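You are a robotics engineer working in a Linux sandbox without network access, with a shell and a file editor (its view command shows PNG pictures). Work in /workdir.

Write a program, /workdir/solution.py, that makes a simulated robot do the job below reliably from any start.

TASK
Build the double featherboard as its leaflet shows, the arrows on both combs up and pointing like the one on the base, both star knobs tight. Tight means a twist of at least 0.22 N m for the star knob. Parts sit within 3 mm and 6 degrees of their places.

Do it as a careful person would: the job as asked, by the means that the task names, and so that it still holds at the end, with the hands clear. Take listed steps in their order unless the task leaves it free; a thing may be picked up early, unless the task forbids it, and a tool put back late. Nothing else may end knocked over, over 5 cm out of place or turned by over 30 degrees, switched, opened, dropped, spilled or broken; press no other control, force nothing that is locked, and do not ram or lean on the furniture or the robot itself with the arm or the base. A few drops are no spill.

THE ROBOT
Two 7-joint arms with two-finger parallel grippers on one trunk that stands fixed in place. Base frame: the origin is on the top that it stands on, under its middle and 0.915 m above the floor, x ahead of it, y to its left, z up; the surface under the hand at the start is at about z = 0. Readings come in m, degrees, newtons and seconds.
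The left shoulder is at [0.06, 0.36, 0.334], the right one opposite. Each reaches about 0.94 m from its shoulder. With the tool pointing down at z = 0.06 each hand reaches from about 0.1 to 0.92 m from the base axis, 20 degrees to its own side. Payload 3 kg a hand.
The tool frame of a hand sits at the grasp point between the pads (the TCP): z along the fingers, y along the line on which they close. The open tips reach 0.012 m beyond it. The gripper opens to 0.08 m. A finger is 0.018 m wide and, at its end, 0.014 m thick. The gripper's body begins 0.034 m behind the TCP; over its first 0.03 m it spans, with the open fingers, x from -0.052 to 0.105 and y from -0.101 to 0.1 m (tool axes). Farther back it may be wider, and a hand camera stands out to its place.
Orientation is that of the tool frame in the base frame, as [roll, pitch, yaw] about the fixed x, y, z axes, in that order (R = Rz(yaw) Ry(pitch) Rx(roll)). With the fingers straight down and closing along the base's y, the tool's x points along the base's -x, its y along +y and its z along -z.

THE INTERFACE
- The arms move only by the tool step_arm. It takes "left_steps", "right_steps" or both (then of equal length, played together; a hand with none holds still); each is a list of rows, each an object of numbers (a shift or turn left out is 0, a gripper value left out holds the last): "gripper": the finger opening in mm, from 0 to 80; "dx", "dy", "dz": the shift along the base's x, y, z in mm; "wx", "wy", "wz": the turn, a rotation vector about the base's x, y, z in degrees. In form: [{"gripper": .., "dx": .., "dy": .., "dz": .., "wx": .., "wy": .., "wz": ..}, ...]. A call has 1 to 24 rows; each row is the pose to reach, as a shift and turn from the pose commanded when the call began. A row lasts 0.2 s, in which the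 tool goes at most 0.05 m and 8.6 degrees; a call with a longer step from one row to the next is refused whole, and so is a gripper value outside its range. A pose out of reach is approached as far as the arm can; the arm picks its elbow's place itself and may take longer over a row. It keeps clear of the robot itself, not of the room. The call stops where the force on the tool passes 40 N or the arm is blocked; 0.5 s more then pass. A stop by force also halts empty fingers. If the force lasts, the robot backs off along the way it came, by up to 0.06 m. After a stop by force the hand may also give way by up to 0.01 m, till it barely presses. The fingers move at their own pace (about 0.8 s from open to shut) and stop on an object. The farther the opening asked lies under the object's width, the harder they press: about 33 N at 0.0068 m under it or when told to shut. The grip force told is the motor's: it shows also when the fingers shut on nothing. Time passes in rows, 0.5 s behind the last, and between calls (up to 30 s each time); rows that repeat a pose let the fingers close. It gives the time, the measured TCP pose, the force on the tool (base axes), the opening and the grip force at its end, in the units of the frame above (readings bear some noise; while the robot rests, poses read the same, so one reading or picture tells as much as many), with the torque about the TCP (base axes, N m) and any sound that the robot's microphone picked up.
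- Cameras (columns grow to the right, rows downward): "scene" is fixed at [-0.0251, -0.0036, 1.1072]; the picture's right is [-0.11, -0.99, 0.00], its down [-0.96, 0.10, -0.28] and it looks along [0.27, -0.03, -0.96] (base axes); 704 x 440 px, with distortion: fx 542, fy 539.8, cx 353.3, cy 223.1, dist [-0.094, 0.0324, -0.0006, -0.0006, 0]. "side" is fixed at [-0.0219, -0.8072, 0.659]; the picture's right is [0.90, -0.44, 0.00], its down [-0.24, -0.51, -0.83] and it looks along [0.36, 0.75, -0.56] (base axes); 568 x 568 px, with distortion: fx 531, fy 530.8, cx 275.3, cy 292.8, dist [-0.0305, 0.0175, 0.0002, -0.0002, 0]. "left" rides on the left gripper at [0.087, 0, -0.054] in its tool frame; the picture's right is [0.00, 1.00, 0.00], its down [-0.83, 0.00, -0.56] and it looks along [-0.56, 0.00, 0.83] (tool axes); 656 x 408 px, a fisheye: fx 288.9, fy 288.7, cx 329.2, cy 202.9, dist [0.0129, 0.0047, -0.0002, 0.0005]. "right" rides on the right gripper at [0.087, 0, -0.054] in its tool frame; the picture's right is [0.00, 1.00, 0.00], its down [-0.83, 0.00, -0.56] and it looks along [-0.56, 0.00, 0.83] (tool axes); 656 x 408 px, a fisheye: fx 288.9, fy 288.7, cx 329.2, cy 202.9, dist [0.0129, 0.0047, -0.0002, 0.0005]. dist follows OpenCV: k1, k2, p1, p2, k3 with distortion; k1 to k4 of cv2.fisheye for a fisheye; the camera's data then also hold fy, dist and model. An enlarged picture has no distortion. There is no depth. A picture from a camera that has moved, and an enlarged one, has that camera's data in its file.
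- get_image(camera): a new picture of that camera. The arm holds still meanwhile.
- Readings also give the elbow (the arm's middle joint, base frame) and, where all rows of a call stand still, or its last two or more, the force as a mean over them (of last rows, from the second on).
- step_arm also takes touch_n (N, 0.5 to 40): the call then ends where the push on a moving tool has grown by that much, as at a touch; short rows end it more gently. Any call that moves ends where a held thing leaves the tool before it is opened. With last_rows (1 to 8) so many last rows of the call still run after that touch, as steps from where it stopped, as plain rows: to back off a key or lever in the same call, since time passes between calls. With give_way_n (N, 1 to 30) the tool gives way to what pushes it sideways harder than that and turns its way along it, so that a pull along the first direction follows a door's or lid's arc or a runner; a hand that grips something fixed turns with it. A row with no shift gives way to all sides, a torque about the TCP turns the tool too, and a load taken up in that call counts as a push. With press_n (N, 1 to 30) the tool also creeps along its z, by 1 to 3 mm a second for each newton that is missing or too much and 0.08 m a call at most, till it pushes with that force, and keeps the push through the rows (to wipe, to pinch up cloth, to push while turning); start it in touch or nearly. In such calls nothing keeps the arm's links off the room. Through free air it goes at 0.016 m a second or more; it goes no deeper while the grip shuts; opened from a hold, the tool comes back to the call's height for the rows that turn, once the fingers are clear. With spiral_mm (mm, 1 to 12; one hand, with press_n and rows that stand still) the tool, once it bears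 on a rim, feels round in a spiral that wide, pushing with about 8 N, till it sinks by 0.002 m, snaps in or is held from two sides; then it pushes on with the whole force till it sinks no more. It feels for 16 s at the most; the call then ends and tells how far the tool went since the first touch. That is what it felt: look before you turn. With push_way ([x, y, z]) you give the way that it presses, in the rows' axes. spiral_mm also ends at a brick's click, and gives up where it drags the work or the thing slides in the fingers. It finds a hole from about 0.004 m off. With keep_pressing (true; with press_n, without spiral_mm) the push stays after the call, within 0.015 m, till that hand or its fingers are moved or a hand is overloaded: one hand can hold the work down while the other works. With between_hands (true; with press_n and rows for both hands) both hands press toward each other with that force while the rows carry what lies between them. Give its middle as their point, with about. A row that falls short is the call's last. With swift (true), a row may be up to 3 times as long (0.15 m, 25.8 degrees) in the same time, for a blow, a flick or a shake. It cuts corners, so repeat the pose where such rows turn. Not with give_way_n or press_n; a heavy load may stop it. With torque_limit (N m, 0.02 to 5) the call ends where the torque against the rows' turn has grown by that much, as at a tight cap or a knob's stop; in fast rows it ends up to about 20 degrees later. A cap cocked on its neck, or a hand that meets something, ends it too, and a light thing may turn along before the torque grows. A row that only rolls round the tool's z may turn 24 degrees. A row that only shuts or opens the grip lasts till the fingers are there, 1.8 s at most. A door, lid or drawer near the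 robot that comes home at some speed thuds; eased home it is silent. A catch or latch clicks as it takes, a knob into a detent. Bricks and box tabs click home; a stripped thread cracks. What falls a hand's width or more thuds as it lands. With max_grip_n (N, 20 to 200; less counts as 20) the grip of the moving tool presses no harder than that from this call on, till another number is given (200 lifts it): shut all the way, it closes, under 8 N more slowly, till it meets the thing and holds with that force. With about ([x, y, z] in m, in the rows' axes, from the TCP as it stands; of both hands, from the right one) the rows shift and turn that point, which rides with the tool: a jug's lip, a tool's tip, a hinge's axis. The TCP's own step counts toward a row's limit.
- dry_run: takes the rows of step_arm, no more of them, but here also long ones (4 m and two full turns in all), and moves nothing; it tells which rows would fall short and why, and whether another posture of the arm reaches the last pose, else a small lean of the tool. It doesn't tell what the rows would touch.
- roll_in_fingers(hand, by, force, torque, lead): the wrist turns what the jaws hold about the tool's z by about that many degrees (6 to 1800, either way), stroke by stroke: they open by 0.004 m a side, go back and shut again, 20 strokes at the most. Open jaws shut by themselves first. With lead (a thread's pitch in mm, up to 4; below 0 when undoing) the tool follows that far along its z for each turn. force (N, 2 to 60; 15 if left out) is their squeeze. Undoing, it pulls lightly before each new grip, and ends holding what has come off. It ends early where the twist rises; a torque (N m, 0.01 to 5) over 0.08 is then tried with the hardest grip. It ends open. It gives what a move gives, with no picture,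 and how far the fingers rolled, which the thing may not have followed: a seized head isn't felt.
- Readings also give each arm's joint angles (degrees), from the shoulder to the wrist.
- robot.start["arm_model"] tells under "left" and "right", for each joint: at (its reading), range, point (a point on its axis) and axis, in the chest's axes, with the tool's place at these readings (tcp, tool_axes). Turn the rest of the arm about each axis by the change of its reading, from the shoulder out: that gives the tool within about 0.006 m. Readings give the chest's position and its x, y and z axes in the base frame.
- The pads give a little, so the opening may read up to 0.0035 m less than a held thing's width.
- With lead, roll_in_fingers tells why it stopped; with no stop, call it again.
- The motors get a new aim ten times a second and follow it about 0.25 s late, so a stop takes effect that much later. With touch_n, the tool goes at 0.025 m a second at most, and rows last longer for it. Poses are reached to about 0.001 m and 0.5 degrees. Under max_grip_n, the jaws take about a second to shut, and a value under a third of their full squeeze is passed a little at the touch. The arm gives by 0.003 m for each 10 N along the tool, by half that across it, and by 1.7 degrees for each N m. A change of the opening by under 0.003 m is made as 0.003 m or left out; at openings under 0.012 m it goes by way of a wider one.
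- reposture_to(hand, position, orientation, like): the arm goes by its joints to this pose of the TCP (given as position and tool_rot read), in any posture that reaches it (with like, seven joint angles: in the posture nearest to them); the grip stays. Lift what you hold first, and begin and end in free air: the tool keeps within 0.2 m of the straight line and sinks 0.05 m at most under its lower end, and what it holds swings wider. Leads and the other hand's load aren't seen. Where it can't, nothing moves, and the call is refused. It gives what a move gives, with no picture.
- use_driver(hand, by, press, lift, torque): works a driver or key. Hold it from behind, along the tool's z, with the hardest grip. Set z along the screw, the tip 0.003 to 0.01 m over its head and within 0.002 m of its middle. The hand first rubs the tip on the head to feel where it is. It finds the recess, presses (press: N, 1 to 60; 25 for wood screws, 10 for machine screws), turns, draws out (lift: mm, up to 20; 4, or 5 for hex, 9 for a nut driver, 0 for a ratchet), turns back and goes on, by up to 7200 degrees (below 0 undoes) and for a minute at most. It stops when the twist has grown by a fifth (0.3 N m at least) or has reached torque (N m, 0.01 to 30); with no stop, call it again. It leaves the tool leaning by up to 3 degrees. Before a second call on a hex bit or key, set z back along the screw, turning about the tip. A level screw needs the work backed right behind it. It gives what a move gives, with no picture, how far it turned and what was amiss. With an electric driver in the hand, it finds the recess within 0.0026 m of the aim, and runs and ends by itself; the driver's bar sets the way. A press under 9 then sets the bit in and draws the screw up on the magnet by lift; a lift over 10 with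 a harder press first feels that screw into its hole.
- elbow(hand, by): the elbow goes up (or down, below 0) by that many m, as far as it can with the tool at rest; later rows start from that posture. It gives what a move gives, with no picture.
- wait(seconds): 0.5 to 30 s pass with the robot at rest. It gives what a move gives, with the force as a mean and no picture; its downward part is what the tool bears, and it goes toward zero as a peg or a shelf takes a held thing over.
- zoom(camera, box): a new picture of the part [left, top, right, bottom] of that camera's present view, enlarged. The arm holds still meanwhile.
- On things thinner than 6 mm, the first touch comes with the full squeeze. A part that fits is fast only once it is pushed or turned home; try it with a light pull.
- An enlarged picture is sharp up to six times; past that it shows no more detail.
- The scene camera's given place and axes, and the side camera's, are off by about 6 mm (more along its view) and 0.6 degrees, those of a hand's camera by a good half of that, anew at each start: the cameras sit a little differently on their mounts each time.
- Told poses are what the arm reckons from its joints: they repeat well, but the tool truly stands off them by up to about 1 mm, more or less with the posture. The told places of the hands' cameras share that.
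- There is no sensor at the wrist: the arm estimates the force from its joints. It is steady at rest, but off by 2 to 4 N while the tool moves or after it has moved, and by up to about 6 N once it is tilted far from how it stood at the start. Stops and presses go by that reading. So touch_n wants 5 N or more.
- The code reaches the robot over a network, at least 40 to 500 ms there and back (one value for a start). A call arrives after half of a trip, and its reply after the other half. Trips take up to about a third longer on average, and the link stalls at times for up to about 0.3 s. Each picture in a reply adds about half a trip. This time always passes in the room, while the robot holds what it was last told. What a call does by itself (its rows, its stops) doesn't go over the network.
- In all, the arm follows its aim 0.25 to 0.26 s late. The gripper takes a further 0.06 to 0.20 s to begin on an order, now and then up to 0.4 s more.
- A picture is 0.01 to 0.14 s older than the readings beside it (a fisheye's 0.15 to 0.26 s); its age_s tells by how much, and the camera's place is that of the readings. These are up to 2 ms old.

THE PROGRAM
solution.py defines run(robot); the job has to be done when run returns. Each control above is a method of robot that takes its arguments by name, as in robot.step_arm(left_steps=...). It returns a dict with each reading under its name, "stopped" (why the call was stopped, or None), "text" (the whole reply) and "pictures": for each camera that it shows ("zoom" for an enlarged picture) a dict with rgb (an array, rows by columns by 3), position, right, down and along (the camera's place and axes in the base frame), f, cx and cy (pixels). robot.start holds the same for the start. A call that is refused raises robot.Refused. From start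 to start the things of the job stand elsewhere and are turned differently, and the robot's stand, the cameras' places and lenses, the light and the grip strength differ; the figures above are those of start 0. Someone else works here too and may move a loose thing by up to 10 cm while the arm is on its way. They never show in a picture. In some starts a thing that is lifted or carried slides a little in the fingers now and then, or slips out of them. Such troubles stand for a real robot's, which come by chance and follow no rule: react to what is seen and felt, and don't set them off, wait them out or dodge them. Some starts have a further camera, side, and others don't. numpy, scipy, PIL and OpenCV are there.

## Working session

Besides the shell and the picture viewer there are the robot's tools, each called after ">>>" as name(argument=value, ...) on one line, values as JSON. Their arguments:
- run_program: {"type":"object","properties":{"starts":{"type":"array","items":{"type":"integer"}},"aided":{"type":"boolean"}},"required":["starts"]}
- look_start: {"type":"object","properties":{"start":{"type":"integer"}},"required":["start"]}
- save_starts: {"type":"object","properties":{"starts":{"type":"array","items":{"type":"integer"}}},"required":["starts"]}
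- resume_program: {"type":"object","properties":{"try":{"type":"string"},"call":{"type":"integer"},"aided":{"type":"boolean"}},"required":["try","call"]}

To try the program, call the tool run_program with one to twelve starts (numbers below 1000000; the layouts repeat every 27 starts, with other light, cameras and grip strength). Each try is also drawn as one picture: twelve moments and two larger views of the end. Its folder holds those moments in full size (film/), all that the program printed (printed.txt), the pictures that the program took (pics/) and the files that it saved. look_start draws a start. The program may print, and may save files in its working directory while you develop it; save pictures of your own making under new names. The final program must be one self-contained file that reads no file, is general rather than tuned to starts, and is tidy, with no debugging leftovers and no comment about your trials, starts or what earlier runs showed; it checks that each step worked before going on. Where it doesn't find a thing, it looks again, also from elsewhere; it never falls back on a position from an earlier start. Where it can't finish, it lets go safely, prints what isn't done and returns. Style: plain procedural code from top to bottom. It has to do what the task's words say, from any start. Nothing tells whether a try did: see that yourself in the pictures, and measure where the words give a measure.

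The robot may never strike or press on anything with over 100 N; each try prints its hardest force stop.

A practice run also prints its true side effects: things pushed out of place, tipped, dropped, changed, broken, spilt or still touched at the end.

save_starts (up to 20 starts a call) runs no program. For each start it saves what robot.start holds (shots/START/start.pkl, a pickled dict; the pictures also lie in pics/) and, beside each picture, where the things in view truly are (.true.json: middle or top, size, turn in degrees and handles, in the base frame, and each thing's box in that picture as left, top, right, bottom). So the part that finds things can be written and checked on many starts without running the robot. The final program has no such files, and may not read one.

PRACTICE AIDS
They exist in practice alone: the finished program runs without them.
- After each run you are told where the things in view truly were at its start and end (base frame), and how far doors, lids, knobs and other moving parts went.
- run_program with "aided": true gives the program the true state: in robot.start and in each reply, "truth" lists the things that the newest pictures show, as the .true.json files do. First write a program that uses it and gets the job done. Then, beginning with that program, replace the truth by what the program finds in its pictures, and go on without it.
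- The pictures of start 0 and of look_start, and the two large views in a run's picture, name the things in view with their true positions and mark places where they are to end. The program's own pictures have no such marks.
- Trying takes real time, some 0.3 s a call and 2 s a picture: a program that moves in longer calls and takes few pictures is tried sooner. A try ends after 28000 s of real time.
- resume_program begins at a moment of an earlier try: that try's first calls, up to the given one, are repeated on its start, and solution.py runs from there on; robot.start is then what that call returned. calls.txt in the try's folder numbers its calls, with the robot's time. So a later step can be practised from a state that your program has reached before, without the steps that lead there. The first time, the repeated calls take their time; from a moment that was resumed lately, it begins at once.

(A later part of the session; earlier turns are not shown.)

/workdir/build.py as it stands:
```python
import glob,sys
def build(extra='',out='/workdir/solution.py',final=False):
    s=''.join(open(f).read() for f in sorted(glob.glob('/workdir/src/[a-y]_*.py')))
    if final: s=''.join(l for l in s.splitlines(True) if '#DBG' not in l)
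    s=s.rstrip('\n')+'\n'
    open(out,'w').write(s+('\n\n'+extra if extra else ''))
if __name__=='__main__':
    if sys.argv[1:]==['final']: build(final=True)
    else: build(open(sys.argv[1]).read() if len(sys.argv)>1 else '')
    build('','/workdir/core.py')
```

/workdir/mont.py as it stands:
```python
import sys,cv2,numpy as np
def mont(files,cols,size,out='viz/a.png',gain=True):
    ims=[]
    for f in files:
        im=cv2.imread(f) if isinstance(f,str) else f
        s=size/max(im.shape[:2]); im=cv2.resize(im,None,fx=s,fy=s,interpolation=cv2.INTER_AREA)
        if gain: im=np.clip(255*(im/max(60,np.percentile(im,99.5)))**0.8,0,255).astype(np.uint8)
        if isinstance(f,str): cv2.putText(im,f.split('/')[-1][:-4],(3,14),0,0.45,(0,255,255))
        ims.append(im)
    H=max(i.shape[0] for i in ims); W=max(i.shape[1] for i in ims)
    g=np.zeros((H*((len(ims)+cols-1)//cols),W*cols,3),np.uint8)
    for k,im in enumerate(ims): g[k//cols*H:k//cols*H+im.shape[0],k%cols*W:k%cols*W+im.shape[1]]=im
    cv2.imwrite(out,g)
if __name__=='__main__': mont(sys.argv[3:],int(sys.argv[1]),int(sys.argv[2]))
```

>>> run_program(starts=[212,211,204,214])

```text
start 212: the program ran to its end; ended at 46 s after 31 calls; force stops 0; side effects: none; picture: runs/050_start212/film.png
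truly, at the start (base frame, m): maple featherboard comb middle [0.285, 0.234, 0.027], turned -90.0 degrees; aluminium spacer middle [0.183, -0.298, 0.011], turned 89.0 degrees; brass washer middle [0.27, -0.235, 0.021], turned -180.0 degrees; maple featherboard comb middle [0.415, 0.234, 0.027], turned -90.0 degrees; aluminium spacer middle [0.389, -0.393, 0.01], turned 55.0 degrees; brass washer middle [0.36, -0.235, 0.021], turned -180.0 degrees; star knob middle [0.335, -0.302, 0.024], turned 71.0 degrees; star knob middle [0.44, -0.033, 0.024], turned 104.0 degrees; featherboard leaflet middle [0.63, 0.249, 0.133], turned -90.0 degrees; trivet leaflet middle [0.631, -0.2, 0.133], turned -90.0 degrees; steel bench weight middle [0.32, -0.641, 0.101], turned -90.0 degrees; blue kit board middle [0.36, 0.0, 0.01], turned -90.0 degrees; ear defenders middle [0.58, -0.516, 0.041], turned -90.0 degrees; dowel box lid middle [0.32, -0.641, 0.068], turned -96.0 degrees; fixings box latch middle [0.464, -0.691, 0.141], turned to 0.0 degrees (shut 0.0, open 100.0); featherboard base middle [0.287, 0.0, 0.051], turned -90.0 degrees
truly, at the end (base frame, m): maple featherboard comb middle [0.285, 0.234, 0.027], turned -90.0 degrees; aluminium spacer middle [0.183, -0.298, 0.011], turned 89.0 degrees; brass washer middle [0.27, -0.235, 0.021], turned -180.0 degrees; maple featherboard comb middle [0.415, 0.234, 0.027], turned -90.0 degrees; aluminium spacer middle [0.389, -0.393, 0.01], turned 55.0 degrees; brass washer middle [0.36, -0.235, 0.021], turned -180.0 degrees; star knob middle [0.335, -0.302, 0.024], turned 71.0 degrees; star knob middle [0.44, -0.033, 0.024], turned 104.0 degrees; fixings box latch middle [0.464, -0.691, 0.141], turned to 0.0 degrees (shut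 0.0, open 100.0); steel bench weight middle [0.32, -0.641, 0.101], turned -90.0 degrees; ear defenders middle [0.58, -0.516, 0.041], turned -90.0 degrees; dowel box lid middle [0.32, -0.641, 0.068], turned -96.0 degrees; featherboard leaflet middle [0.63, 0.249, 0.133], turned -90.0 degrees; trivet leaflet middle [0.631, -0.2, 0.133], turned -90.0 degrees; dowel box middle [0.32, -0.641, 0.03], turned -96.0 degrees
truly, parts that move: fixings box latch turns from 0 (shut) to 100 (open) degrees: 0 at the start, 0 to 0 on the way, 0 at the end
before [ 388. -394.   10.] 0.58
before [ 182. -299.   11.] 0.53
after [ 389. -394.   10.]
after [ 183. -297.   10.]

start 211: the program ran to its end; ended at 46 s after 27 calls; force stops 0; side effects: none; picture: runs/050_start211/film.png
truly, at the start (base frame, m): maple featherboard comb middle [0.285, 0.234, 0.027], turned -90.0 degrees; aluminium spacer middle [0.186, -0.357, 0.011], turned 93.0 degrees; brass washer middle [0.27, -0.235, 0.021], turned -180.0 degrees; maple featherboard comb middle [0.415, 0.234, 0.027], turned -90.0 degrees; aluminium spacer middle [0.416, -0.249, 0.022], turned 90.0 degrees; brass washer middle [0.36, -0.235, 0.021], turned -180.0 degrees; star knob middle [0.192, -0.162, 0.012], turned -27.0 degrees; star knob middle [0.288, -0.403, 0.018], turned -1.0 degrees; featherboard leaflet middle [0.633, 0.237, 0.133], turned -89.0 degrees; trivet leaflet middle [0.631, -0.2, 0.133], turned -90.0 degrees; blue kit board middle [0.36, 0.0, 0.01], turned -90.0 degrees; ear defenders middle [0.58, -0.516, 0.041], turned -90.0 degrees; featherboard base middle [0.287, 0.0, 0.051], turned -90.0 degrees; fixings box latch middle [0.464, -0.691, 0.141], turned to 0.0 degrees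 (shut 0.0, open 100.0); steel bench weight middle [0.32, -0.641, 0.101], turned -90.0 degrees; dowel box lid middle [0.32, -0.641, 0.068], turned -96.0 degrees
truly, at the end (base frame, m): maple featherboard comb middle [0.285, 0.234, 0.027], turned -90.0 degrees; aluminium spacer middle [0.186, -0.357, 0.011], turned 93.0 degrees; brass washer middle [0.27, -0.235, 0.021], turned -180.0 degrees; maple featherboard comb middle [0.415, 0.234, 0.027], turned -90.0 degrees; aluminium spacer middle [0.416, -0.249, 0.022], turned 90.0 degrees; brass washer middle [0.36, -0.235, 0.021], turned -180.0 degrees; star knob middle [0.192, -0.162, 0.012], turned -27.0 degrees; star knob middle [0.288, -0.403, 0.018], turned -1.0 degrees; fixings box latch middle [0.464, -0.691, 0.141], turned to 0.0 degrees (shut 0.0, open 100.0); steel bench weight middle [0.32, -0.641, 0.101], turned -90.0 degrees; ear defenders middle [0.58, -0.516, 0.041], turned -90.0 degrees; dowel box lid middle [0.32, -0.641, 0.068], turned -96.0 degrees; featherboard leaflet middle [0.633, 0.237, 0.133], turned -89.0 degrees; trivet leaflet middle [0.631, -0.2, 0.133], turned -90.0 degrees; dowel box middle [0.32, -0.641, 0.03], turned -96.0 degrees
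truly, parts that move: fixings box latch turns from 0 (shut) to 100 (open) degrees: 0 at the start, 0 to 0 on the way, 0 at the end
before [ 416. -249.   22.] 0.79
before [ 184. -357.   11.] 0.51
after [ 415. -249.   22.]
after [ 185. -358.   11.]

start 204: the program ran to its end; ended at 61 s after 30 calls; force stops 0; side effects: none; picture: runs/050_start204/film.png
truly, at the start (base frame, m): maple featherboard comb middle [0.285, 0.334, 0.027], turned -90.0 degrees; aluminium spacer middle [0.394, -0.271, 0.022], turned -165.0 degrees; brass washer middle [0.27, -0.135, 0.021], turned 180.0 degrees; maple featherboard comb middle [0.415, 0.334, 0.027], turned -90.0 degrees; aluminium spacer middle [0.193, -0.214, 0.01], turned -56.0 degrees; brass washer middle [0.36, -0.135, 0.021], turned 180.0 degrees; star knob middle [0.414, -0.006, 0.024], turned -28.0 degrees; star knob middle [0.431, -0.095, 0.024], turned -166.0 degrees; featherboard leaflet middle [0.635, 0.341, 0.133], turned -91.0 degrees; trivet leaflet middle [0.631, -0.1, 0.133], turned -90.0 degrees; ear defenders middle [0.58, -0.416, 0.041], turned -90.0 degrees; fixings box latch middle [0.464, -0.591, 0.141], turned to 0.0 degrees (shut 0.0, open 100.0); blue kit board middle [0.36, 0.1, 0.01], turned -90.0 degrees; hinge middle [0.53, -0.645, 0.093], turned -90.0 degrees; featherboard base middle [0.287, 0.1, 0.051], turned -90.0 degrees; steel bench weight middle [0.32, -0.541, 0.101], turned -90.0 degrees
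truly, at the end (base frame, m): maple featherboard comb middle [0.285, 0.334, 0.027], turned -90.0 degrees; aluminium spacer middle [0.394, -0.271, 0.022], turned -165.0 degrees; brass washer middle [0.27, -0.135, 0.021], turned 180.0 degrees; maple featherboard comb middle [0.415, 0.334, 0.027], turned -90.0 degrees; aluminium spacer middle [0.193, -0.214, 0.01], turned -56.0 degrees; brass washer middle [0.36, -0.135, 0.021], turned 180.0 degrees; star knob middle [0.414, -0.006, 0.024], turned -28.0 degrees; star knob middle [0.431, -0.095, 0.024], turned -166.0 degrees; fixings box latch middle [0.464, -0.591, 0.141], turned to 0.0 degrees (shut 0.0, open 100.0); steel bench weight middle [0.32, -0.541, 0.101], turned -90.0 degrees; dowel box lid middle [0.32, -0.541, 0.068], turned -96.0 degrees; ear defenders middle [0.58, -0.416, 0.041], turned -90.0 degrees; featherboard leaflet middle [0.635, 0.341, 0.133], turned -91.0 degrees; dowel box middle [0.32, -0.541, 0.03], turned -96.0 degrees; fixings box lid middle [0.53, -0.741, 0.15], turned -90.0 degrees; clear fixings box middle [0.525, -0.74, 0.111], turned -90.0 degrees
truly, parts that move: fixings box latch turns from 0 (shut) to 100 (open) degrees: 0 at the start, 0 to 0 on the way, 0 at the end
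before [ 193. -214.   10.] 0.67
before [ 394. -271.   22.] 0.56
after [ 193. -213.   10.]
after [ 393. -271.   22.]

start 214: the program ran to its end; ended at 45 s after 31 calls; force stops 0; side effects: none; picture: runs/050_start214/film.png
truly, at the start (base frame, m): maple featherboard comb middle [0.235, 0.284, 0.027], turned -90.0 degrees; aluminium spacer middle [0.144, -0.121, 0.01], turned 168.0 degrees; brass washer middle [0.22, -0.185, 0.021], turned 180.0 degrees; maple featherboard comb middle [0.365, 0.284, 0.027], turned -90.0 degrees; aluminium spacer middle [0.441, -0.083, 0.022], turned -3.0 degrees; brass washer middle [0.31, -0.185, 0.021], turned 180.0 degrees; star knob middle [0.282, -0.399, 0.012], turned 141.0 degrees; star knob middle [0.391, -0.201, 0.024], turned -29.0 degrees; ear defenders middle [0.53, -0.466, 0.041], turned -90.0 degrees; trivet leaflet middle [0.581, -0.15, 0.133], turned -90.0 degrees; featherboard leaflet middle [0.581, 0.29, 0.133], turned -90.0 degrees; fixings box latch middle [0.414, -0.641, 0.141], turned to 0.0 degrees (shut 0.0, open 100.0); hinge middle [0.48, -0.695, 0.093], turned -90.0 degrees; steel bench weight middle [0.27, -0.591, 0.101], turned -90.0 degrees; dowel box lid middle [0.27, -0.591, 0.068], turned -96.0 degrees; dowel box middle [0.27, -0.591, 0.03], turned -96.0 degrees
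truly, at the end (base frame, m): maple featherboard comb middle [0.235, 0.284, 0.027], turned -90.0 degrees; aluminium spacer middle [0.144, -0.121, 0.01], turned 168.0 degrees; brass washer middle [0.22, -0.185, 0.021], turned 180.0 degrees; maple featherboard comb middle [0.365, 0.284, 0.027], turned -90.0 degrees; aluminium spacer middle [0.441, -0.083, 0.022], turned -3.0 degrees; brass washer middle [0.31, -0.185, 0.021], turned 180.0 degrees; star knob middle [0.282, -0.399, 0.012], turned 141.0 degrees; star knob middle [0.391, -0.201, 0.024], turned -29.0 degrees; fixings box latch middle [0.414, -0.641, 0.141], turned to 0.0 degrees (shut 0.0, open 100.0); ear defenders middle [0.53, -0.466, 0.041], turned -90.0 degrees; featherboard leaflet middle [0.581, 0.29, 0.133], turned -90.0 degrees; steel bench weight middle [0.27, -0.591, 0.101], turned -90.0 degrees; dowel box lid middle [0.27, -0.591, 0.068], turned -96.0 degrees; hinge middle [0.48, -0.695, 0.093], turned -90.0 degrees; dowel box middle [0.27, -0.591, 0.03], turned -96.0 degrees; trivet leaflet middle [0.581, -0.15, 0.133], turned -90.0 degrees
truly, parts that move: fixings box latch turns from 0 (shut) to 100 (open) degrees: 0 at the start, 0 to 0 on the way, 0 at the end
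before [440. -83.  22.] 0.72
before [ 143. -121.   10.] 0.63
after [441. -82.  22.]
after [ 144. -120.   10.]
```

```bash
cd /workdir; grep -h hover runs/050_*/log.txt | cut -c1-200; python3 mont.py 4 330 runs/050_*/v*hover.jpg
```

```text
[48] hover left spacer 0.91 then 0.91 colour True at [ 0.1929 -0.2135  0.01  ] moved [-0.5389  0.2423  0.0496] tilt 0
[58] hover right spacer 0.84 then 0.82 colour True at [ 0.3934 -0.2705  0.022 ] moved [-0.9  0.6  0.1] tilt 0
[32] hover right spacer 0.88 then 0.86 colour True at [ 0.4148 -0.2491  0.022 ] moved [-0.7  0.   0.1] tilt 0
[39] hover right spacer 0.55 then 0.55 colour True at [ 0.1848 -0.3583  0.0109] moved [ 0.9 -1.3 -0.1] tilt 90
[33] hover right spacer 0.89 then 0.88 colour True at [ 0.3885 -0.3936  0.01  ] moved [0.4153 0.106  0.0872] tilt 0
[40] hover left spacer 0.78 then 0.78 colour True at [ 0.1831 -0.2969  0.0103] moved [ 1.3  2.1 -0.7] tilt 90
[35] hover left spacer 0.83 then 0.82 colour True at [ 0.1438 -0.1204  0.01  ] moved [ 0.6  1.1 -0. ] tilt 0
[40] hover left spacer 0.89 then 0.87 colour True at [ 0.4408 -0.0823  0.022 ] moved [0.5 0.7 0. ] tilt 0
```

View /workdir/viz/a.png

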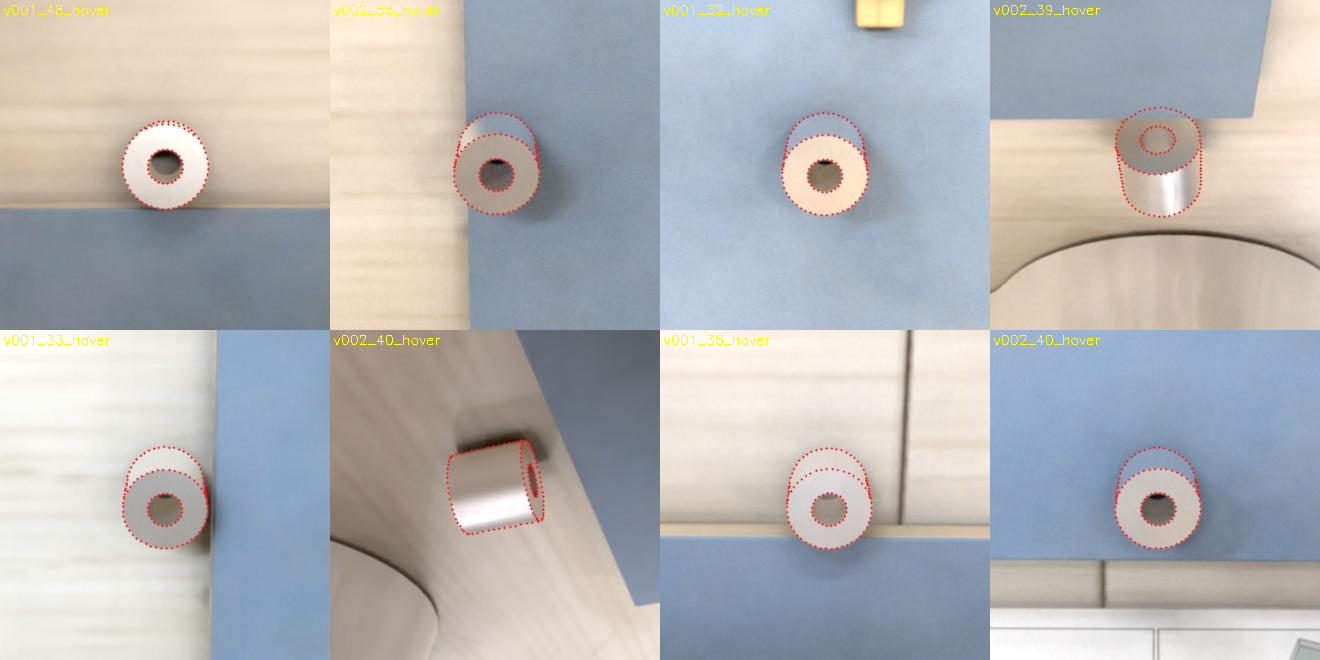

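```bash
cd /workdir; python3 build.py; rm -rf src_v8; cp -r src src_v8
```

```text
(no output)
```

>>> run_program(starts=[224,225,226,227,228,229,230,231,232,233,234,235])

```text
start 224: the program ran to its end; ended at 950 s after 557 calls; force stops 0; side effects: none; picture: runs/051_start224/film.png
truly, at the start (base frame, m): maple featherboard comb middle [0.285, 0.284, 0.027], turned -90.0 degrees; aluminium spacer middle [0.188, -0.127, 0.011], turned 90.0 degrees; brass washer middle [0.27, -0.185, 0.021], turned -180.0 degrees; maple featherboard comb middle [0.415, 0.284, 0.027], turned -90.0 degrees; aluminium spacer middle [0.193, 0.099, 0.01], turned -54.0 degrees; brass washer middle [0.36, -0.185, 0.021], turned -180.0 degrees; star knob middle [0.424, -0.113, 0.024], turned 62.0 degrees; star knob middle [0.452, -0.039, 0.024], turned 97.0 degrees; featherboard leaflet middle [0.631, 0.29, 0.133], turned -90.0 degrees; trivet leaflet middle [0.631, -0.15, 0.133], turned -90.0 degrees; ear defenders middle [0.58, -0.466, 0.041], turned -90.0 degrees; blue kit board middle [0.36, 0.05, 0.01], turned -90.0 degrees; featherboard base middle [0.287, 0.05, 0.051], turned -90.0 degrees
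truly, at the end (base frame, m): maple featherboard comb middle [0.323, 0.05, 0.035], turned -90.0 degrees; aluminium spacer middle [0.308, 0.006, 0.052], turned 18.0 degrees; brass washer middle [0.308, 0.096, 0.077], turned 179.0 degrees; maple featherboard comb middle [0.324, 0.05, 0.069], turned -91.0 degrees; aluminium spacer middle [0.308, 0.096, 0.052], turned -53.0 degrees; brass washer middle [0.308, 0.007, 0.077], turned -134.0 degrees; star knob middle [0.308, 0.007, 0.09], turned -115.0 degrees; star knob middle [0.308, 0.097, 0.09], turned -116.0 degrees; fixings box latch middle [0.464, -0.641, 0.141], turned to 0.0 degrees (shut 0.0, open 100.0); steel bench weight middle [0.32, -0.591, 0.101], turned -90.0 degrees; ear defenders middle [0.58, -0.466, 0.041], turned -90.0 degrees; dowel box lid middle [0.32, -0.591, 0.068], turned -96.0 degrees; featherboard leaflet middle [0.631, 0.29, 0.133], turned -90.0 degrees; dowel box middle [0.32, -0.591, 0.03], turned -96.0 degrees; hinge middle [0.53, -0.695, 0.093], turned -90.0 degrees; fixings box lid middle [0.53, -0.791, 0.15], turned -90.0 degrees
truly, parts that move: fixings box latch turns from 0 (shut) to 100 (open) degrees: 0 at the start, 0 to 0 on the way, 0 at the end
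At the second knob: the right hand got no proper hold of a knob
The featherboard is built and both knobs are tight.

start 225: the program ran to its end; ended at 934 s after 485 calls; force stops 0; side effects: none; picture: runs/051_start225/film.png
truly, at the start (base frame, m): maple featherboard comb middle [0.235, 0.334, 0.027], turned -90.0 degrees; aluminium spacer middle [0.419, 0.208, 0.022], turned 130.0 degrees; brass washer middle [0.22, -0.135, 0.021], turned 180.0 degrees; maple featherboard comb middle [0.365, 0.334, 0.027], turned -90.0 degrees; aluminium spacer middle [0.162, 0.237, 0.022], turned 18.0 degrees; brass washer middle [0.31, -0.135, 0.021], turned 180.0 degrees; star knob middle [0.349, -0.274, 0.024], turned -2.0 degrees; star knob middle [0.37, -0.157, 0.024], turned -123.0 degrees; trivet leaflet middle [0.581, -0.1, 0.133], turned -90.0 degrees; featherboard leaflet middle [0.581, 0.34, 0.133], turned -90.0 degrees; blue kit board middle [0.31, 0.1, 0.01], turned -90.0 degrees; ear defenders middle [0.53, -0.416, 0.041], turned -90.0 degrees; featherboard base middle [0.237, 0.1, 0.051], turned -90.0 degrees
truly, at the end (base frame, m): maple featherboard comb middle [0.275, 0.099, 0.035], turned -91.0 degrees; aluminium spacer middle [0.26, 0.054, 0.052], turned 114.0 degrees; brass washer middle [0.261, 0.144, 0.077], turned -14.0 degrees; maple featherboard comb middle [0.275, 0.098, 0.069], turned -91.0 degrees; aluminium spacer middle [0.261, 0.145, 0.052], turned -118.0 degrees; brass washer middle [0.26, 0.055, 0.077], turned 126.0 degrees; star knob middle [0.261, 0.145, 0.09], turned 78.0 degrees; star knob middle [0.26, 0.055, 0.09], turned 82.0 degrees; fixings box latch middle [0.414, -0.591, 0.141], turned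 to 0.0 degrees (shut 0.0, open 100.0); steel bench weight middle [0.27, -0.541, 0.101], turned -90.0 degrees; featherboard leaflet middle [0.581, 0.34, 0.133], turned -90.0 degrees; ear defenders middle [0.53, -0.416, 0.041], turned -90.0 degrees; dowel box lid middle [0.27, -0.541, 0.068], turned -96.0 degrees; hinge middle [0.48, -0.645, 0.093], turned -90.0 degrees; fixings box lid middle [0.48, -0.741, 0.15], turned -90.0 degrees; dowel box middle [0.27, -0.541, 0.03], turned -96.0 degrees
truly, parts that move: fixings box latch turns from 0 (shut) to 100 (open) degrees: 0 at the start, 0 to 0 on the way, 0 at the end
The featherboard is built and both knobs are tight.

start 226: the program ran to its end; ended at 1251 s after 597 calls; force stops 0; side effects: none; picture: runs/051_start226/film.png
truly, at the start (base frame, m): maple featherboard comb middle [0.285, 0.384, 0.027], turned -90.0 degrees; aluminium spacer middle [0.494, 0.226, 0.022], turned 54.0 degrees; brass washer middle [0.27, -0.085, 0.021], turned -180.0 degrees; maple featherboard comb middle [0.415, 0.384, 0.027], turned -90.0 degrees; aluminium spacer middle [0.206, -0.199, 0.022], turned -157.0 degrees; brass washer middle [0.36, -0.085, 0.021], turned -180.0 degrees; star knob middle [0.174, 0.039, 0.018], turned 102.0 degrees; star knob middle [0.26, -0.179, 0.024], turned 57.0 degrees; trivet leaflet middle [0.631, -0.05, 0.133], turned -90.0 degrees; featherboard leaflet middle [0.641, 0.418, 0.133], turned -90.0 degrees; blue kit board middle [0.36, 0.15, 0.01], turned -90.0 degrees; featherboard base middle [0.287, 0.15, 0.051], turned -90.0 degrees; ear defenders middle [0.58, -0.366, 0.041], turned -90.0 degrees
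truly, at the end (base frame, m): maple featherboard comb middle [0.326, 0.149, 0.035], turned -91.0 degrees; aluminium spacer middle [0.313, 0.194, 0.052], turned 38.0 degrees; brass washer middle [0.311, 0.105, 0.077], turned -106.0 degrees; maple featherboard comb middle [0.328, 0.148, 0.069], turned -93.0 degrees; aluminium spacer middle [0.311, 0.104, 0.052], turned 7.0 degrees; brass washer middle [0.313, 0.194, 0.077], turned 158.0 degrees; star knob middle [0.313, 0.195, 0.09], turned -94.0 degrees; star knob middle [0.311, 0.105, 0.09], turned 61.0 degrees; fixings box latch middle [0.464, -0.541, 0.141], turned to 0.0 degrees (shut 0.0, open 100.0); steel bench weight middle [0.32, -0.491, 0.101], turned -90.0 degrees; dowel box lid middle [0.32, -0.491, 0.068], turned -96.0 degrees; ear defenders middle [0.58, -0.366, 0.041], turned -90.0 degrees; featherboard leaflet middle [0.641, 0.418, 0.133], turned -90.0 degrees; fixings box lid middle [0.53, -0.691, 0.15], turned -90.0 degrees; dowel box middle [0.32, -0.491, 0.03], turned -96.0 degrees; clear fixings box middle [0.525, -0.69, 0.111], turned -90.0 degrees
truly, parts that move: fixings box latch turns from 0 (shut) to 100 (open) degrees: 0 at the start, 0 to 0 on the way, 0 at the end
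At the lower comb: a comb slipped out of the left hand
At the upper comb: a comb slipped out of the left hand
The featherboard is built and both knobs are tight.

start 227: the program ran to its end; ended at 987 s after 538 calls; force stops 0; side effects: none; picture: runs/051_start227/film.png
truly, at the start (base frame, m): maple featherboard comb middle [0.235, 0.234, 0.027], turned -90.0 degrees; aluminium spacer middle [0.274, -0.406, 0.011], turned -179.0 degrees; brass washer middle [0.22, -0.235, 0.021], turned 180.0 degrees; maple featherboard comb middle [0.365, 0.234, 0.027], turned -90.0 degrees; aluminium spacer middle [0.379, -0.243, 0.022], turned -41.0 degrees; brass washer middle [0.31, -0.235, 0.021], turned 180.0 degrees; star knob middle [0.403, -0.083, 0.024], turned 144.0 degrees; star knob middle [0.219, -0.319, 0.024], turned -1.0 degrees; trivet leaflet middle [0.581, -0.2, 0.133], turned -90.0 degrees; featherboard leaflet middle [0.587, 0.238, 0.133], turned -89.0 degrees; ear defenders middle [0.53, -0.516, 0.041], turned -90.0 degrees; fixings box latch middle [0.414, -0.691, 0.141], turned to 0.0 degrees (shut 0.0, open 100.0); steel bench weight middle [0.27, -0.641, 0.101], turned -90.0 degrees; dowel box lid middle [0.27, -0.641, 0.068], turned -96.0 degrees; dowel box middle [0.27, -0.641, 0.03], turned -96.0 degrees; blue kit board middle [0.31, 0.0, 0.01], turned -90.0 degrees
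truly, at the end (base frame, m): maple featherboard comb middle [0.276, -0.002, 0.035], turned -91.0 degrees; aluminium spacer middle [0.26, -0.046, 0.052], turned -16.0 degrees; brass washer middle [0.262, 0.044, 0.077], turned 171.0 degrees; maple featherboard comb middle [0.278, -0.002, 0.069], turned -92.0 degrees; aluminium spacer middle [0.262, 0.044, 0.052], turned -87.0 degrees; brass washer middle [0.26, -0.045, 0.077], turned -131.0 degrees; star knob middle [0.262, 0.044, 0.09], turned -40.0 degrees; star knob middle [0.261, -0.046, 0.09], turned 38.0 degrees; ear defenders middle [0.53, -0.516, 0.041], turned -90.0 degrees; fixings box latch middle [0.414, -0.691, 0.141], turned to 0.0 degrees (shut 0.0, open 100.0); featherboard leaflet middle [0.587, 0.238, 0.133], turned -89.0 degrees; steel bench weight middle [0.27, -0.641, 0.101], turned -90.0 degrees; trivet leaflet middle [0.581, -0.2, 0.133], turned -90.0 degrees; dowel box lid middle [0.27, -0.641, 0.068], turned -96.0 degrees; hinge middle [0.48, -0.745, 0.093], turned -90.0 degrees; dowel box middle [0.27, -0.641, 0.03], turned -96.0 degrees
truly, parts that move: fixings box latch turns from 0 (shut) to 100 (open) degrees: 0 at the start, 0 to 0 on the way, 0 at the end
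The featherboard is built and both knobs are tight.

start 228: the program ran to its end; ended at 807 s after 486 calls; force stops 1, the hardest at 40 N; side effects: none; picture: runs/051_start228/film.png
truly, at the start (base frame, m): maple featherboard comb middle [0.285, 0.334, 0.027], turned -90.0 degrees; aluminium spacer middle [0.306, -0.054, 0.022], turned 155.0 degrees; brass washer middle [0.27, -0.135, 0.021], turned 180.0 degrees; maple featherboard comb middle [0.415, 0.334, 0.027], turned -90.0 degrees; aluminium spacer middle [0.215, 0.165, 0.022], turned -5.0 degrees; brass washer middle [0.36, -0.135, 0.021], turned 180.0 degrees; star knob middle [0.394, -0.003, 0.024], turned 92.0 degrees; star knob middle [0.298, -0.294, 0.012], turned -100.0 degrees; trivet leaflet middle [0.631, -0.1, 0.133], turned -90.0 degrees; featherboard leaflet middle [0.634, 0.34, 0.133], turned -90.0 degrees; blue kit board middle [0.36, 0.1, 0.01], turned -90.0 degrees; featherboard base middle [0.287, 0.1, 0.051], turned -90.0 degrees
truly, at the end (base frame, m): maple featherboard comb middle [0.325, 0.098, 0.035], turned -91.0 degrees; aluminium spacer middle [0.311, 0.145, 0.052], turned 78.0 degrees; brass washer middle [0.311, 0.145, 0.077], turned 175.0 degrees; maple featherboard comb middle [0.325, 0.098, 0.069], turned -92.0 degrees; aluminium spacer middle [0.309, 0.055, 0.052], turned -37.0 degrees; brass washer middle [0.309, 0.055, 0.077], turned 133.0 degrees; star knob middle [0.311, 0.145, 0.09], turned -92.0 degrees; star knob middle [0.31, 0.055, 0.09], turned -41.0 degrees; fixings box latch middle [0.464, -0.591, 0.141], turned to 0.0 degrees (shut 0.0, open 100.0); steel bench weight middle [0.32, -0.541, 0.101], turned -90.0 degrees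; dowel box lid middle [0.32, -0.541, 0.068], turned -96.0 degrees; ear defenders middle [0.58, -0.416, 0.041], turned -90.0 degrees; featherboard leaflet middle [0.634, 0.34, 0.133], turned -90.0 degrees; dowel box middle [0.32, -0.541, 0.03], turned -96.0 degrees; fixings box lid middle [0.53, -0.741, 0.15], turned -90.0 degrees; clear fixings box middle [0.525, -0.74, 0.111], turned -90.0 degrees
truly, parts that move: fixings box latch turns from 0 (shut) to 100 (open) degrees: 0 at the start, 0 to 0 on the way, 0 at the end
The featherboard is built and both knobs are tight.

start 229: the program ran to its end; ended at 846 s after 502 calls; force stops 0; side effects: none; picture: runs/051_start229/film.png
truly, at the start (base frame, m): maple featherboard comb middle [0.235, 0.184, 0.027], turned -90.0 degrees; aluminium spacer middle [0.382, 0.007, 0.022], turned 180.0 degrees; brass washer middle [0.22, -0.285, 0.021], turned 180.0 degrees; maple featherboard comb middle [0.365, 0.184, 0.027], turned -90.0 degrees; aluminium spacer middle [0.417, -0.213, 0.022], turned -131.0 degrees; brass washer middle [0.31, -0.285, 0.021], turned 180.0 degrees; star knob middle [0.223, -0.197, 0.024], turned -121.0 degrees; star knob middle [0.173, -0.443, 0.012], turned -128.0 degrees; trivet leaflet middle [0.581, -0.25, 0.133], turned -90.0 degrees; blue kit board middle [0.31, -0.05, 0.01], turned -90.0 degrees; featherboard leaflet middle [0.588, 0.218, 0.133], turned -89.0 degrees; ear defenders middle [0.53, -0.566, 0.041], turned -90.0 degrees; steel bench weight middle [0.27, -0.691, 0.101], turned -90.0 degrees; fixings box latch middle [0.414, -0.741, 0.141], turned to 0.0 degrees (shut 0.0, open 100.0); featherboard base middle [0.237, -0.05, 0.051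], turned -90.0 degrees; dowel box lid middle [0.27, -0.691, 0.068], turned -96.0 degrees
truly, at the end (base frame, m): maple featherboard comb middle [0.276, -0.051, 0.035], turned -89.0 degrees; aluminium spacer middle [0.262, -0.094, 0.052], turned -180.0 degrees; brass washer middle [0.26, -0.005, 0.077], turned -15.0 degrees; maple featherboard comb middle [0.275, -0.05, 0.069], turned -89.0 degrees; aluminium spacer middle [0.261, -0.005, 0.052], turned 155.0 degrees; brass washer middle [0.262, -0.095, 0.077], turned 179.0 degrees; star knob middle [0.262, -0.094, 0.09], turned -80.0 degrees; star knob middle [0.261, -0.004, 0.09], turned -171.0 degrees; featherboard leaflet middle [0.588, 0.218, 0.133], turned -89.0 degrees; trivet leaflet middle [0.581, -0.25, 0.133], turned -90.0 degrees; ear defenders middle [0.53, -0.566, 0.041], turned -90.0 degrees; fixings box latch middle [0.414, -0.741, 0.141], turned to 0.0 degrees (shut 0.0, open 100.0); steel bench weight middle [0.27, -0.691, 0.101], turned -90.0 degrees; dowel box lid middle [0.27, -0.691, 0.068], turned -96.0 degrees
truly, parts that move: fixings box latch turns from 0 (shut) to 100 (open) degrees: 0 at the start, 0 to 0 on the way, 0 at the end
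The featherboard is built and both knobs are tight.

start 230: the program ran to its end; ended at 855 s after 533 calls; force stops 0; side effects: none; picture: runs/051_start230/film.png
truly, at the start (base frame, m): maple featherboard comb middle [0.285, 0.284, 0.027], turned -90.0 degrees; aluminium spacer middle [0.36, 0.001, 0.022], turned -44.0 degrees; brass washer middle [0.27, -0.185, 0.021], turned -180.0 degrees; maple featherboard comb middle [0.415, 0.284, 0.027], turned -90.0 degrees; aluminium spacer middle [0.403, 0.172, 0.022], turned -148.0 degrees; brass washer middle [0.36, -0.185, 0.021], turned -180.0 degrees; star knob middle [0.191, -0.131, 0.012], turned -88.0 degrees; star knob middle [0.23, -0.307, 0.024], turned 118.0 degrees; trivet leaflet middle [0.631, -0.15, 0.133], turned -90.0 degrees; featherboard leaflet middle [0.631, 0.29, 0.133], turned -90.0 degrees; ear defenders middle [0.58, -0.466, 0.041], turned -90.0 degrees; blue kit board middle [0.36, 0.05, 0.01], turned -90.0 degrees
truly, at the end (base frame, m): maple featherboard comb middle [0.325, 0.049, 0.035], turned -90.0 degrees; aluminium spacer middle [0.31, 0.094, 0.052], turned -75.0 degrees; brass washer middle [0.31, 0.094, 0.077], turned 168.0 degrees; maple featherboard comb middle [0.326, 0.048, 0.069], turned -91.0 degrees; aluminium spacer middle [0.309, 0.004, 0.052], turned -104.0 degrees; brass washer middle [0.309, 0.004, 0.077], turned -132.0 degrees; star knob middle [0.31, 0.004, 0.09], turned -128.0 degrees; star knob middle [0.311, 0.094, 0.09], turned 177.0 degrees; fixings box latch middle [0.464, -0.641, 0.141], turned to 0.0 degrees (shut 0.0, open 100.0); steel bench weight middle [0.32, -0.591, 0.101], turned -90.0 degrees; ear defenders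 middle [0.58, -0.466, 0.041], turned -90.0 degrees; dowel box lid middle [0.32, -0.591, 0.068], turned -96.0 degrees; featherboard leaflet middle [0.631, 0.29, 0.133], turned -90.0 degrees; dowel box middle [0.32, -0.591, 0.03], turned -96.0 degrees; hinge middle [0.53, -0.695, 0.093], turned -90.0 degrees; fixings box lid middle [0.53, -0.791, 0.15], turned -90.0 degrees
truly, parts that move: fixings box latch turns from 0 (shut) to 100 (open) degrees: 0 at the start, 0 to 0 on the way, 0 at the end
At the second knob: a knob slipped out of the left hand
The featherboard is built and both knobs are tight.

start 231: the program ran to its end; ended at 844 s after 488 calls; force stops 0; side effects: none; picture: runs/051_start231/film.png
truly, at the start (base frame, m): maple featherboard comb middle [0.285, 0.334, 0.027], turned -90.0 degrees; aluminium spacer middle [0.394, -0.271, 0.022], turned -165.0 degrees; brass washer middle [0.27, -0.135, 0.021], turned 180.0 degrees; maple featherboard comb middle [0.415, 0.334, 0.027], turned -90.0 degrees; aluminium spacer middle [0.193, -0.214, 0.01], turned -56.0 degrees; brass washer middle [0.36, -0.135, 0.021], turned 180.0 degrees; star knob middle [0.414, -0.006, 0.024], turned -28.0 degrees; star knob middle [0.431, -0.095, 0.024], turned -166.0 degrees; trivet leaflet middle [0.631, -0.1, 0.133], turned -90.0 degrees; featherboard leaflet middle [0.635, 0.341, 0.133], turned -91.0 degrees; ear defenders middle [0.58, -0.416, 0.041], turned -90.0 degrees; blue kit board middle [0.36, 0.1, 0.01], turned -90.0 degrees; fixings box latch middle [0.464, -0.591, 0.141], turned to 0.0 degrees (shut 0.0, open 100.0); featherboard base middle [0.287, 0.1, 0.051], turned -90.0 degrees
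truly, at the end (base frame, m): maple featherboard comb middle [0.325, 0.1, 0.035], turned -90.0 degrees; aluminium spacer middle [0.311, 0.057, 0.052], turned -90.0 degrees; brass washer middle [0.31, 0.146, 0.077], turned 159.0 degrees; maple featherboard comb middle [0.326, 0.101, 0.069], turned -91.0 degrees; aluminium spacer middle [0.31, 0.146, 0.052], turned -56.0 degrees; brass washer middle [0.311, 0.057, 0.077], turned 150.0 degrees; star knob middle [0.311, 0.146, 0.09], turned 148.0 degrees; star knob middle [0.311, 0.056, 0.09], turned 20.0 degrees; fixings box latch middle [0.464, -0.591, 0.141], turned to 0.0 degrees (shut 0.0, open 100.0); steel bench weight middle [0.32, -0.541, 0.101], turned -90.0 degrees; dowel box lid middle [0.32, -0.541, 0.068], turned -96.0 degrees; ear defenders middle [0.58, -0.416, 0.041], turned -90.0 degrees; featherboard leaflet middle [0.635, 0.341, 0.133], turned -91.0 degrees; hinge middle [0.53, -0.645, 0.093], turned -90.0 degrees; dowel box middle [0.32, -0.541, 0.03], turned -96.0 degrees; fixings box lid middle [0.53, -0.741, 0.15], turned -90.0 degrees
truly, parts that move: fixings box latch turns from 0 (shut) to 100 (open) degrees: 0 at the start, 0 to 0 on the way, 0 at the end
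At the second washer: a washer slipped out of the left hand
The featherboard is built and both knobs are tight.

start 232: the program ran to its end; ended at 971 s after 589 calls; force stops 0; side effects: none; picture: runs/051_start232/film.png
truly, at the start (base frame, m): maple featherboard comb middle [0.285, 0.334, 0.027], turned -90.0 degrees; aluminium spacer middle [0.393, -0.301, 0.011], turned 180.0 degrees; brass washer middle [0.27, -0.135, 0.021], turned 180.0 degrees; maple featherboard comb middle [0.415, 0.334, 0.027], turned -90.0 degrees; aluminium spacer middle [0.322, -0.063, 0.022], turned -60.0 degrees; brass washer middle [0.36, -0.135, 0.021], turned 180.0 degrees; star knob middle [0.437, -0.224, 0.024], turned -79.0 degrees; star knob middle [0.271, -0.292, 0.012], turned -106.0 degrees; trivet leaflet middle [0.631, -0.1, 0.133], turned -90.0 degrees; featherboard leaflet middle [0.637, 0.387, 0.133], turned -91.0 degrees; ear defenders middle [0.58, -0.416, 0.041], turned -90.0 degrees
truly, at the end (base frame, m): maple featherboard comb middle [0.327, 0.1, 0.035], turned -90.0 degrees; aluminium spacer middle [0.312, 0.055, 0.052], turned 15.0 degrees; brass washer middle [0.312, 0.146, 0.077], turned -179.0 degrees; maple featherboard comb middle [0.327, 0.099, 0.069], turned -91.0 degrees; aluminium spacer middle [0.312, 0.145, 0.052], turned 73.0 degrees; brass washer middle [0.312, 0.056, 0.077], turned -131.0 degrees; star knob middle [0.312, 0.146, 0.09], turned 86.0 degrees; star knob middle [0.312, 0.056, 0.09], turned -68.0 degrees; fixings box latch middle [0.464, -0.591, 0.141], turned to 0.0 degrees (shut 0.0, open 100.0); steel bench weight middle [0.32, -0.541, 0.101], turned -90.0 degrees; dowel box lid middle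 [0.32, -0.541, 0.068], turned -96.0 degrees; ear defenders middle [0.58, -0.416, 0.041], turned -90.0 degrees; featherboard leaflet middle [0.637, 0.387, 0.133], turned -91.0 degrees; hinge middle [0.53, -0.645, 0.093], turned -90.0 degrees; dowel box middle [0.32, -0.541, 0.03], turned -96.0 degrees; fixings box lid middle [0.53, -0.741, 0.15], turned -90.0 degrees
truly, parts that move: fixings box latch turns from 0 (shut) to 100 (open) degrees: 0 at the start, 0 to 0 on the way, 0 at the end
At the first spacer: the right hand got no proper hold of a spacer
At the first knob: a knob slipped out of the left hand
At the second knob: a knob slipped out of the right hand
The featherboard is built and both knobs are tight.

start 233: the program ran to its end; ended at 951 s after 580 calls; force stops 0; side effects: none; picture: runs/051_start233/film.png
truly, at the start (base frame, m): maple featherboard comb middle [0.285, 0.284, 0.027], turned -90.0 degrees; aluminium spacer middle [0.421, -0.354, 0.011], turned 1.0 degrees; brass washer middle [0.27, -0.185, 0.021], turned 180.0 degrees; maple featherboard comb middle [0.415, 0.284, 0.027], turned -90.0 degrees; aluminium spacer middle [0.322, -0.246, 0.022], turned -172.0 degrees; brass washer middle [0.36, -0.185, 0.021], turned 180.0 degrees; star knob middle [0.19, -0.138, 0.015], turned 109.0 degrees; star knob middle [0.388, -0.039, 0.024], turned 141.0 degrees; featherboard leaflet middle [0.631, 0.29, 0.133], turned -90.0 degrees; ear defenders middle [0.58, -0.466, 0.041], turned -90.0 degrees; trivet leaflet middle [0.631, -0.15, 0.133], turned -90.0 degrees; fixings box latch middle [0.464, -0.641, 0.141], turned to 0.0 degrees (shut 0.0, open 100.0); steel bench weight middle [0.32, -0.591,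 0.101], turned -90.0 degrees; hinge middle [0.53, -0.695, 0.093], turned -90.0 degrees; dowel box lid middle [0.32, -0.591, 0.068], turned -96.0 degrees
truly, at the end (base frame, m): maple featherboard comb middle [0.327, 0.049, 0.035], turned -91.0 degrees; aluminium spacer middle [0.311, 0.005, 0.052], turned 75.0 degrees; brass washer middle [0.312, 0.094, 0.077], turned -178.0 degrees; maple featherboard comb middle [0.325, 0.049, 0.069], turned -91.0 degrees; aluminium spacer middle [0.312, 0.095, 0.052], turned -68.0 degrees; brass washer middle [0.311, 0.005, 0.077], turned 177.0 degrees; star knob middle [0.312, 0.095, 0.09], turned 120.0 degrees; star knob middle [0.311, 0.005, 0.09], turned -55.0 degrees; fixings box latch middle [0.464, -0.641, 0.141], turned to 0.0 degrees (shut 0.0, open 100.0); steel bench weight middle [0.32, -0.591, 0.101], turned -90.0 degrees; ear defenders middle [0.58, -0.466, 0.041], turned -90.0 degrees; dowel box lid middle [0.32, -0.591, 0.068], turned -96.0 degrees; featherboard leaflet middle [0.631, 0.29, 0.133], turned -90.0 degrees; dowel box middle [0.32, -0.591, 0.03], turned -96.0 degrees; hinge middle [0.53, -0.695, 0.093], turned -90.0 degrees; fixings box lid middle [0.53, -0.791, 0.15], turned -90.0 degrees
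truly, parts that move: fixings box latch turns from 0 (shut) to 100 (open) degrees: 0 at the start, 0 to 0 on the way, 0 at the end
The featherboard is built and both knobs are tight.

start 234: the program ran to its end; ended at 960 s after 514 calls; force stops 0; side effects: none; picture: runs/051_start234/film.png
truly, at the start (base frame, m): maple featherboard comb middle [0.235, 0.234, 0.027], turned -90.0 degrees; aluminium spacer middle [0.373, 0.059, 0.022], turned 21.0 degrees; brass washer middle [0.22, -0.235, 0.021], turned 180.0 degrees; maple featherboard comb middle [0.365, 0.234, 0.027], turned -90.0 degrees; aluminium spacer middle [0.262, 0.111, 0.022], turned 3.0 degrees; brass washer middle [0.31, -0.235, 0.021], turned 180.0 degrees; star knob middle [0.374, -0.128, 0.024], turned 174.0 degrees; star knob middle [0.329, -0.002, 0.024], turned -112.0 degrees; trivet leaflet middle [0.581, -0.2, 0.133], turned -90.0 degrees; featherboard leaflet middle [0.581, 0.24, 0.133], turned -90.0 degrees; ear defenders middle [0.53, -0.516, 0.041], turned -90.0 degrees; blue kit board middle [0.31, 0.0, 0.01], turned -90.0 degrees; featherboard base middle [0.237, 0.0, 0.051], turned -90.0 degrees
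truly, at the end (base frame, m): maple featherboard comb middle [0.276, -0.001, 0.035], turned -90.0 degrees; aluminium spacer middle [0.261, 0.044, 0.052], turned -40.0 degrees; brass washer middle [0.26, 0.044, 0.077], turned -176.0 degrees; maple featherboard comb middle [0.275, -0.001, 0.069], turned -90.0 degrees; aluminium spacer middle [0.262, -0.046, 0.052], turned -73.0 degrees; brass washer middle [0.261, -0.045, 0.077], turned 177.0 degrees; star knob middle [0.261, 0.044, 0.09], turned -42.0 degrees; star knob middle [0.261, -0.046, 0.09], turned -138.0 degrees; ear defenders middle [0.53, -0.516, 0.041], turned -90.0 degrees; fixings box latch middle [0.414, -0.691, 0.141], turned to 0.0 degrees (shut 0.0, open 100.0); featherboard leaflet middle [0.581, 0.24, 0.133], turned -90.0 degrees; steel bench weight middle [0.27, -0.641, 0.101], turned -90.0 degrees; trivet leaflet middle [0.581, -0.2, 0.133], turned -90.0 degrees; dowel box lid middle [0.27, -0.641, 0.068], turned -96.0 degrees; hinge middle [0.48, -0.745, 0.093], turned -90.0 degrees; dowel box middle [0.27, -0.641, 0.03], turned -96.0 degrees
truly, parts that move: fixings box latch turns from 0 (shut) to 100 (open) degrees: 0 at the start, 0 to 0 on the way, 0 at the end
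The featherboard is built and both knobs are tight.

start 235: the program ran to its end; ended at 788 s after 471 calls; force stops 0; side effects: none; picture: runs/051_start235/film.png
truly, at the start (base frame, m): maple featherboard comb middle [0.235, 0.284, 0.027], turned -90.0 degrees; aluminium spacer middle [0.357, -0.195, 0.022], turned 77.0 degrees; brass washer middle [0.22, -0.185, 0.021], turned 180.0 degrees; maple featherboard comb middle [0.365, 0.284, 0.027], turned -90.0 degrees; aluminium spacer middle [0.416, -0.082, 0.022], turned -57.0 degrees; brass washer middle [0.31, -0.185, 0.021], turned 180.0 degrees; star knob middle [0.398, -0.271, 0.024], turned 112.0 degrees; star knob middle [0.214, -0.078, 0.024], turned 26.0 degrees; trivet leaflet middle [0.581, -0.15, 0.133], turned -90.0 degrees; featherboard leaflet middle [0.588, 0.291, 0.133], turned -91.0 degrees; ear defenders middle [0.53, -0.466, 0.041], turned -90.0 degrees; blue kit board middle [0.31, 0.05, 0.01], turned -90.0 degrees; featherboard base middle [0.237, 0.05, 0.051], turned -90.0 degrees; fixings box latch middle [0.414, -0.641, 0.141], turned to 0.0 degrees (shut 0.0, open 100.0)
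truly, at the end (base frame, m): maple featherboard comb middle [0.275, 0.05, 0.035], turned -90.0 degrees; aluminium spacer middle [0.26, 0.096, 0.052], turned 77.0 degrees; brass washer middle [0.26, 0.096, 0.077], turned 179.0 degrees; maple featherboard comb middle [0.275, 0.05, 0.069], turned -92.0 degrees; aluminium spacer middle [0.26, 0.006, 0.052], turned -58.0 degrees; brass washer middle [0.259, 0.006, 0.077], turned 51.0 degrees; star knob middle [0.26, 0.096, 0.09], turned -26.0 degrees; star knob middle [0.26, 0.006, 0.09], turned 132.0 degrees; fixings box latch middle [0.414, -0.641, 0.141], turned to 0.0 degrees (shut 0.0, open 100.0); ear defenders middle [0.53, -0.466, 0.041], turned -90.0 degrees; steel bench weight middle [0.27, -0.591, 0.101], turned -90.0 degrees; featherboard leaflet middle [0.588, 0.291, 0.133], turned -91.0 degrees; dowel box lid middle [0.27, -0.591, 0.068], turned -96.0 degrees; hinge middle [0.48, -0.695, 0.093], turned -90.0 degrees; dowel box middle [0.27, -0.591, 0.03], turned -96.0 degrees; trivet leaflet middle [0.581, -0.15, 0.133], turned -90.0 degrees
truly, parts that move: fixings box latch turns from 0 (shut) to 100 (open) degrees: 0 at the start, 0 to 0 on the way, 0 at the end
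The featherboard is built and both knobs are tight.
```

```bash
cd /workdir; grep -n -B5 -A4 "STOP" runs/051_start228/log.txt | grep -v "touch" | grep -B6 -A5 -i "40\|force on" | cut -c1-230 | head -40; grep -c STOP runs/051_start228/log.txt; grep STOP runs/051_start228/log.txt | cut -c1-200
```

```text
85-[352] lowered [  0.5 -44.5  73.4] stopped in row 9 (left hand): the force on the tool changed by as much as was asked; the commanded pose now lies on the row's line, as far along as the tool got
86-[364] base left 0.32 at [0.3094 0.0994 0.012 ] moved [-0.0161 -0.2307  0.0265] yaw -0.3
87-[364] inspect left first knob 0.57 True off [0.2 0.3 6.7] tilt 0.2 yaw 20.8
88-[367] base left 0.38 at [0.3094 0.0994 0.0122] moved [ 0.0138 -0.0682  0.1171] yaw -0.3
89-[367] inspect left first knob 0.55 True off [0.2 0.5 6.8] tilt 0.2 yaw 20.8
90:[375] STOP step_arm stopped in row 3 (left hand): the force on the tool passed its limit at 40 N (the readings are from after the stop); the commanded pose is now the mea
91-[375] stroke left 21 21 snug True to go 6.8 opening 0.0354 twist -0.15 [-0.8, 0.6, 1.0]
92-[396] wring False [ 4  7 11  6 13 10 17 13  9  4  4 -4] [357 354 354 354 354 354 354 357 354 354 354 354 354] idle -0.02 force [-1.2, 4.1, 12.3] 18.1
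93-[407] stroke left -63 -243 snug False to go 6.7 opening 0.0354 twist -0.2 [3.8, -2.7, 6.4]
94-[420] stroke left -63 -243 snug False to go 6.1 opening 0.0354 twist 0.05 [-2.4, 0.5, 12.7]
--
99-[481] stroke left -65 -245 snug False to go 3.0 opening 0.0354 twist -0.02 [-4.0, 2.9, 11.3]
100-[493] stroke left -65 -245 snug False to go 2.4 opening 0.0354 twist -0.08 [1.5, -1.0, 9.0]
101-[505] stroke left -65 -245 snug False to go 1.7 opening 0.0354 twist -0.09 [-0.2, 0.4, 11.9]
3
[375] STOP step_arm stopped in row 3 (left hand): the force on the tool passed its limit at 40 N (the readings are from after the stop); the commanded pose is now the mea
[538] STOP step_arm stopped in row 4 (left hand): the torque grew by the amount asked; the commanded pose is now the measured one
[758] STOP step_arm stopped in row 5 (right hand): the torque grew by the amount asked; the commanded pose is now the measured one
```

```bash
cd /workdir; python3 build.py final; grep -c -i "dbg\|traceback" solution.py; md5sum solution.py; sed -n '/^def run/,$p' solution.py; cp solution.py final_v8.py.txt
```

```text
0
f4b7856333cc07cbfdb26f3387a72c9e  solution.py
def run(robot):
    begin(robot)
    try:
        survey()
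        for place in PLACES[:-1]:
            work_at(place)
        for _ in range(3):
            if now.comb_off > 0.002:
                attempt(true_up, KNOBS[0])
                work_at(KNOBS[0])
        work_at(KNOBS[1])
        # Tightening the second knob may have eased the first.
        work_at(KNOBS[0])
    except Exception as reason:
        print("Stopping:", reason)
    if now.board is not None:
        finish()
    undone = [f"the {place.name} is not fitted" for place in PLACES if place.name not in now.fitted]
    undone += [f"the {place.name} is not tight" for place in KNOBS if place.name not in now.tight]
    undone += ["the upper comb is not centred"] if now.comb_off > 0.003 else []
    print("Not done: " + ", ".join(undone) if undone else "The featherboard is built and both knobs are tight.")
```

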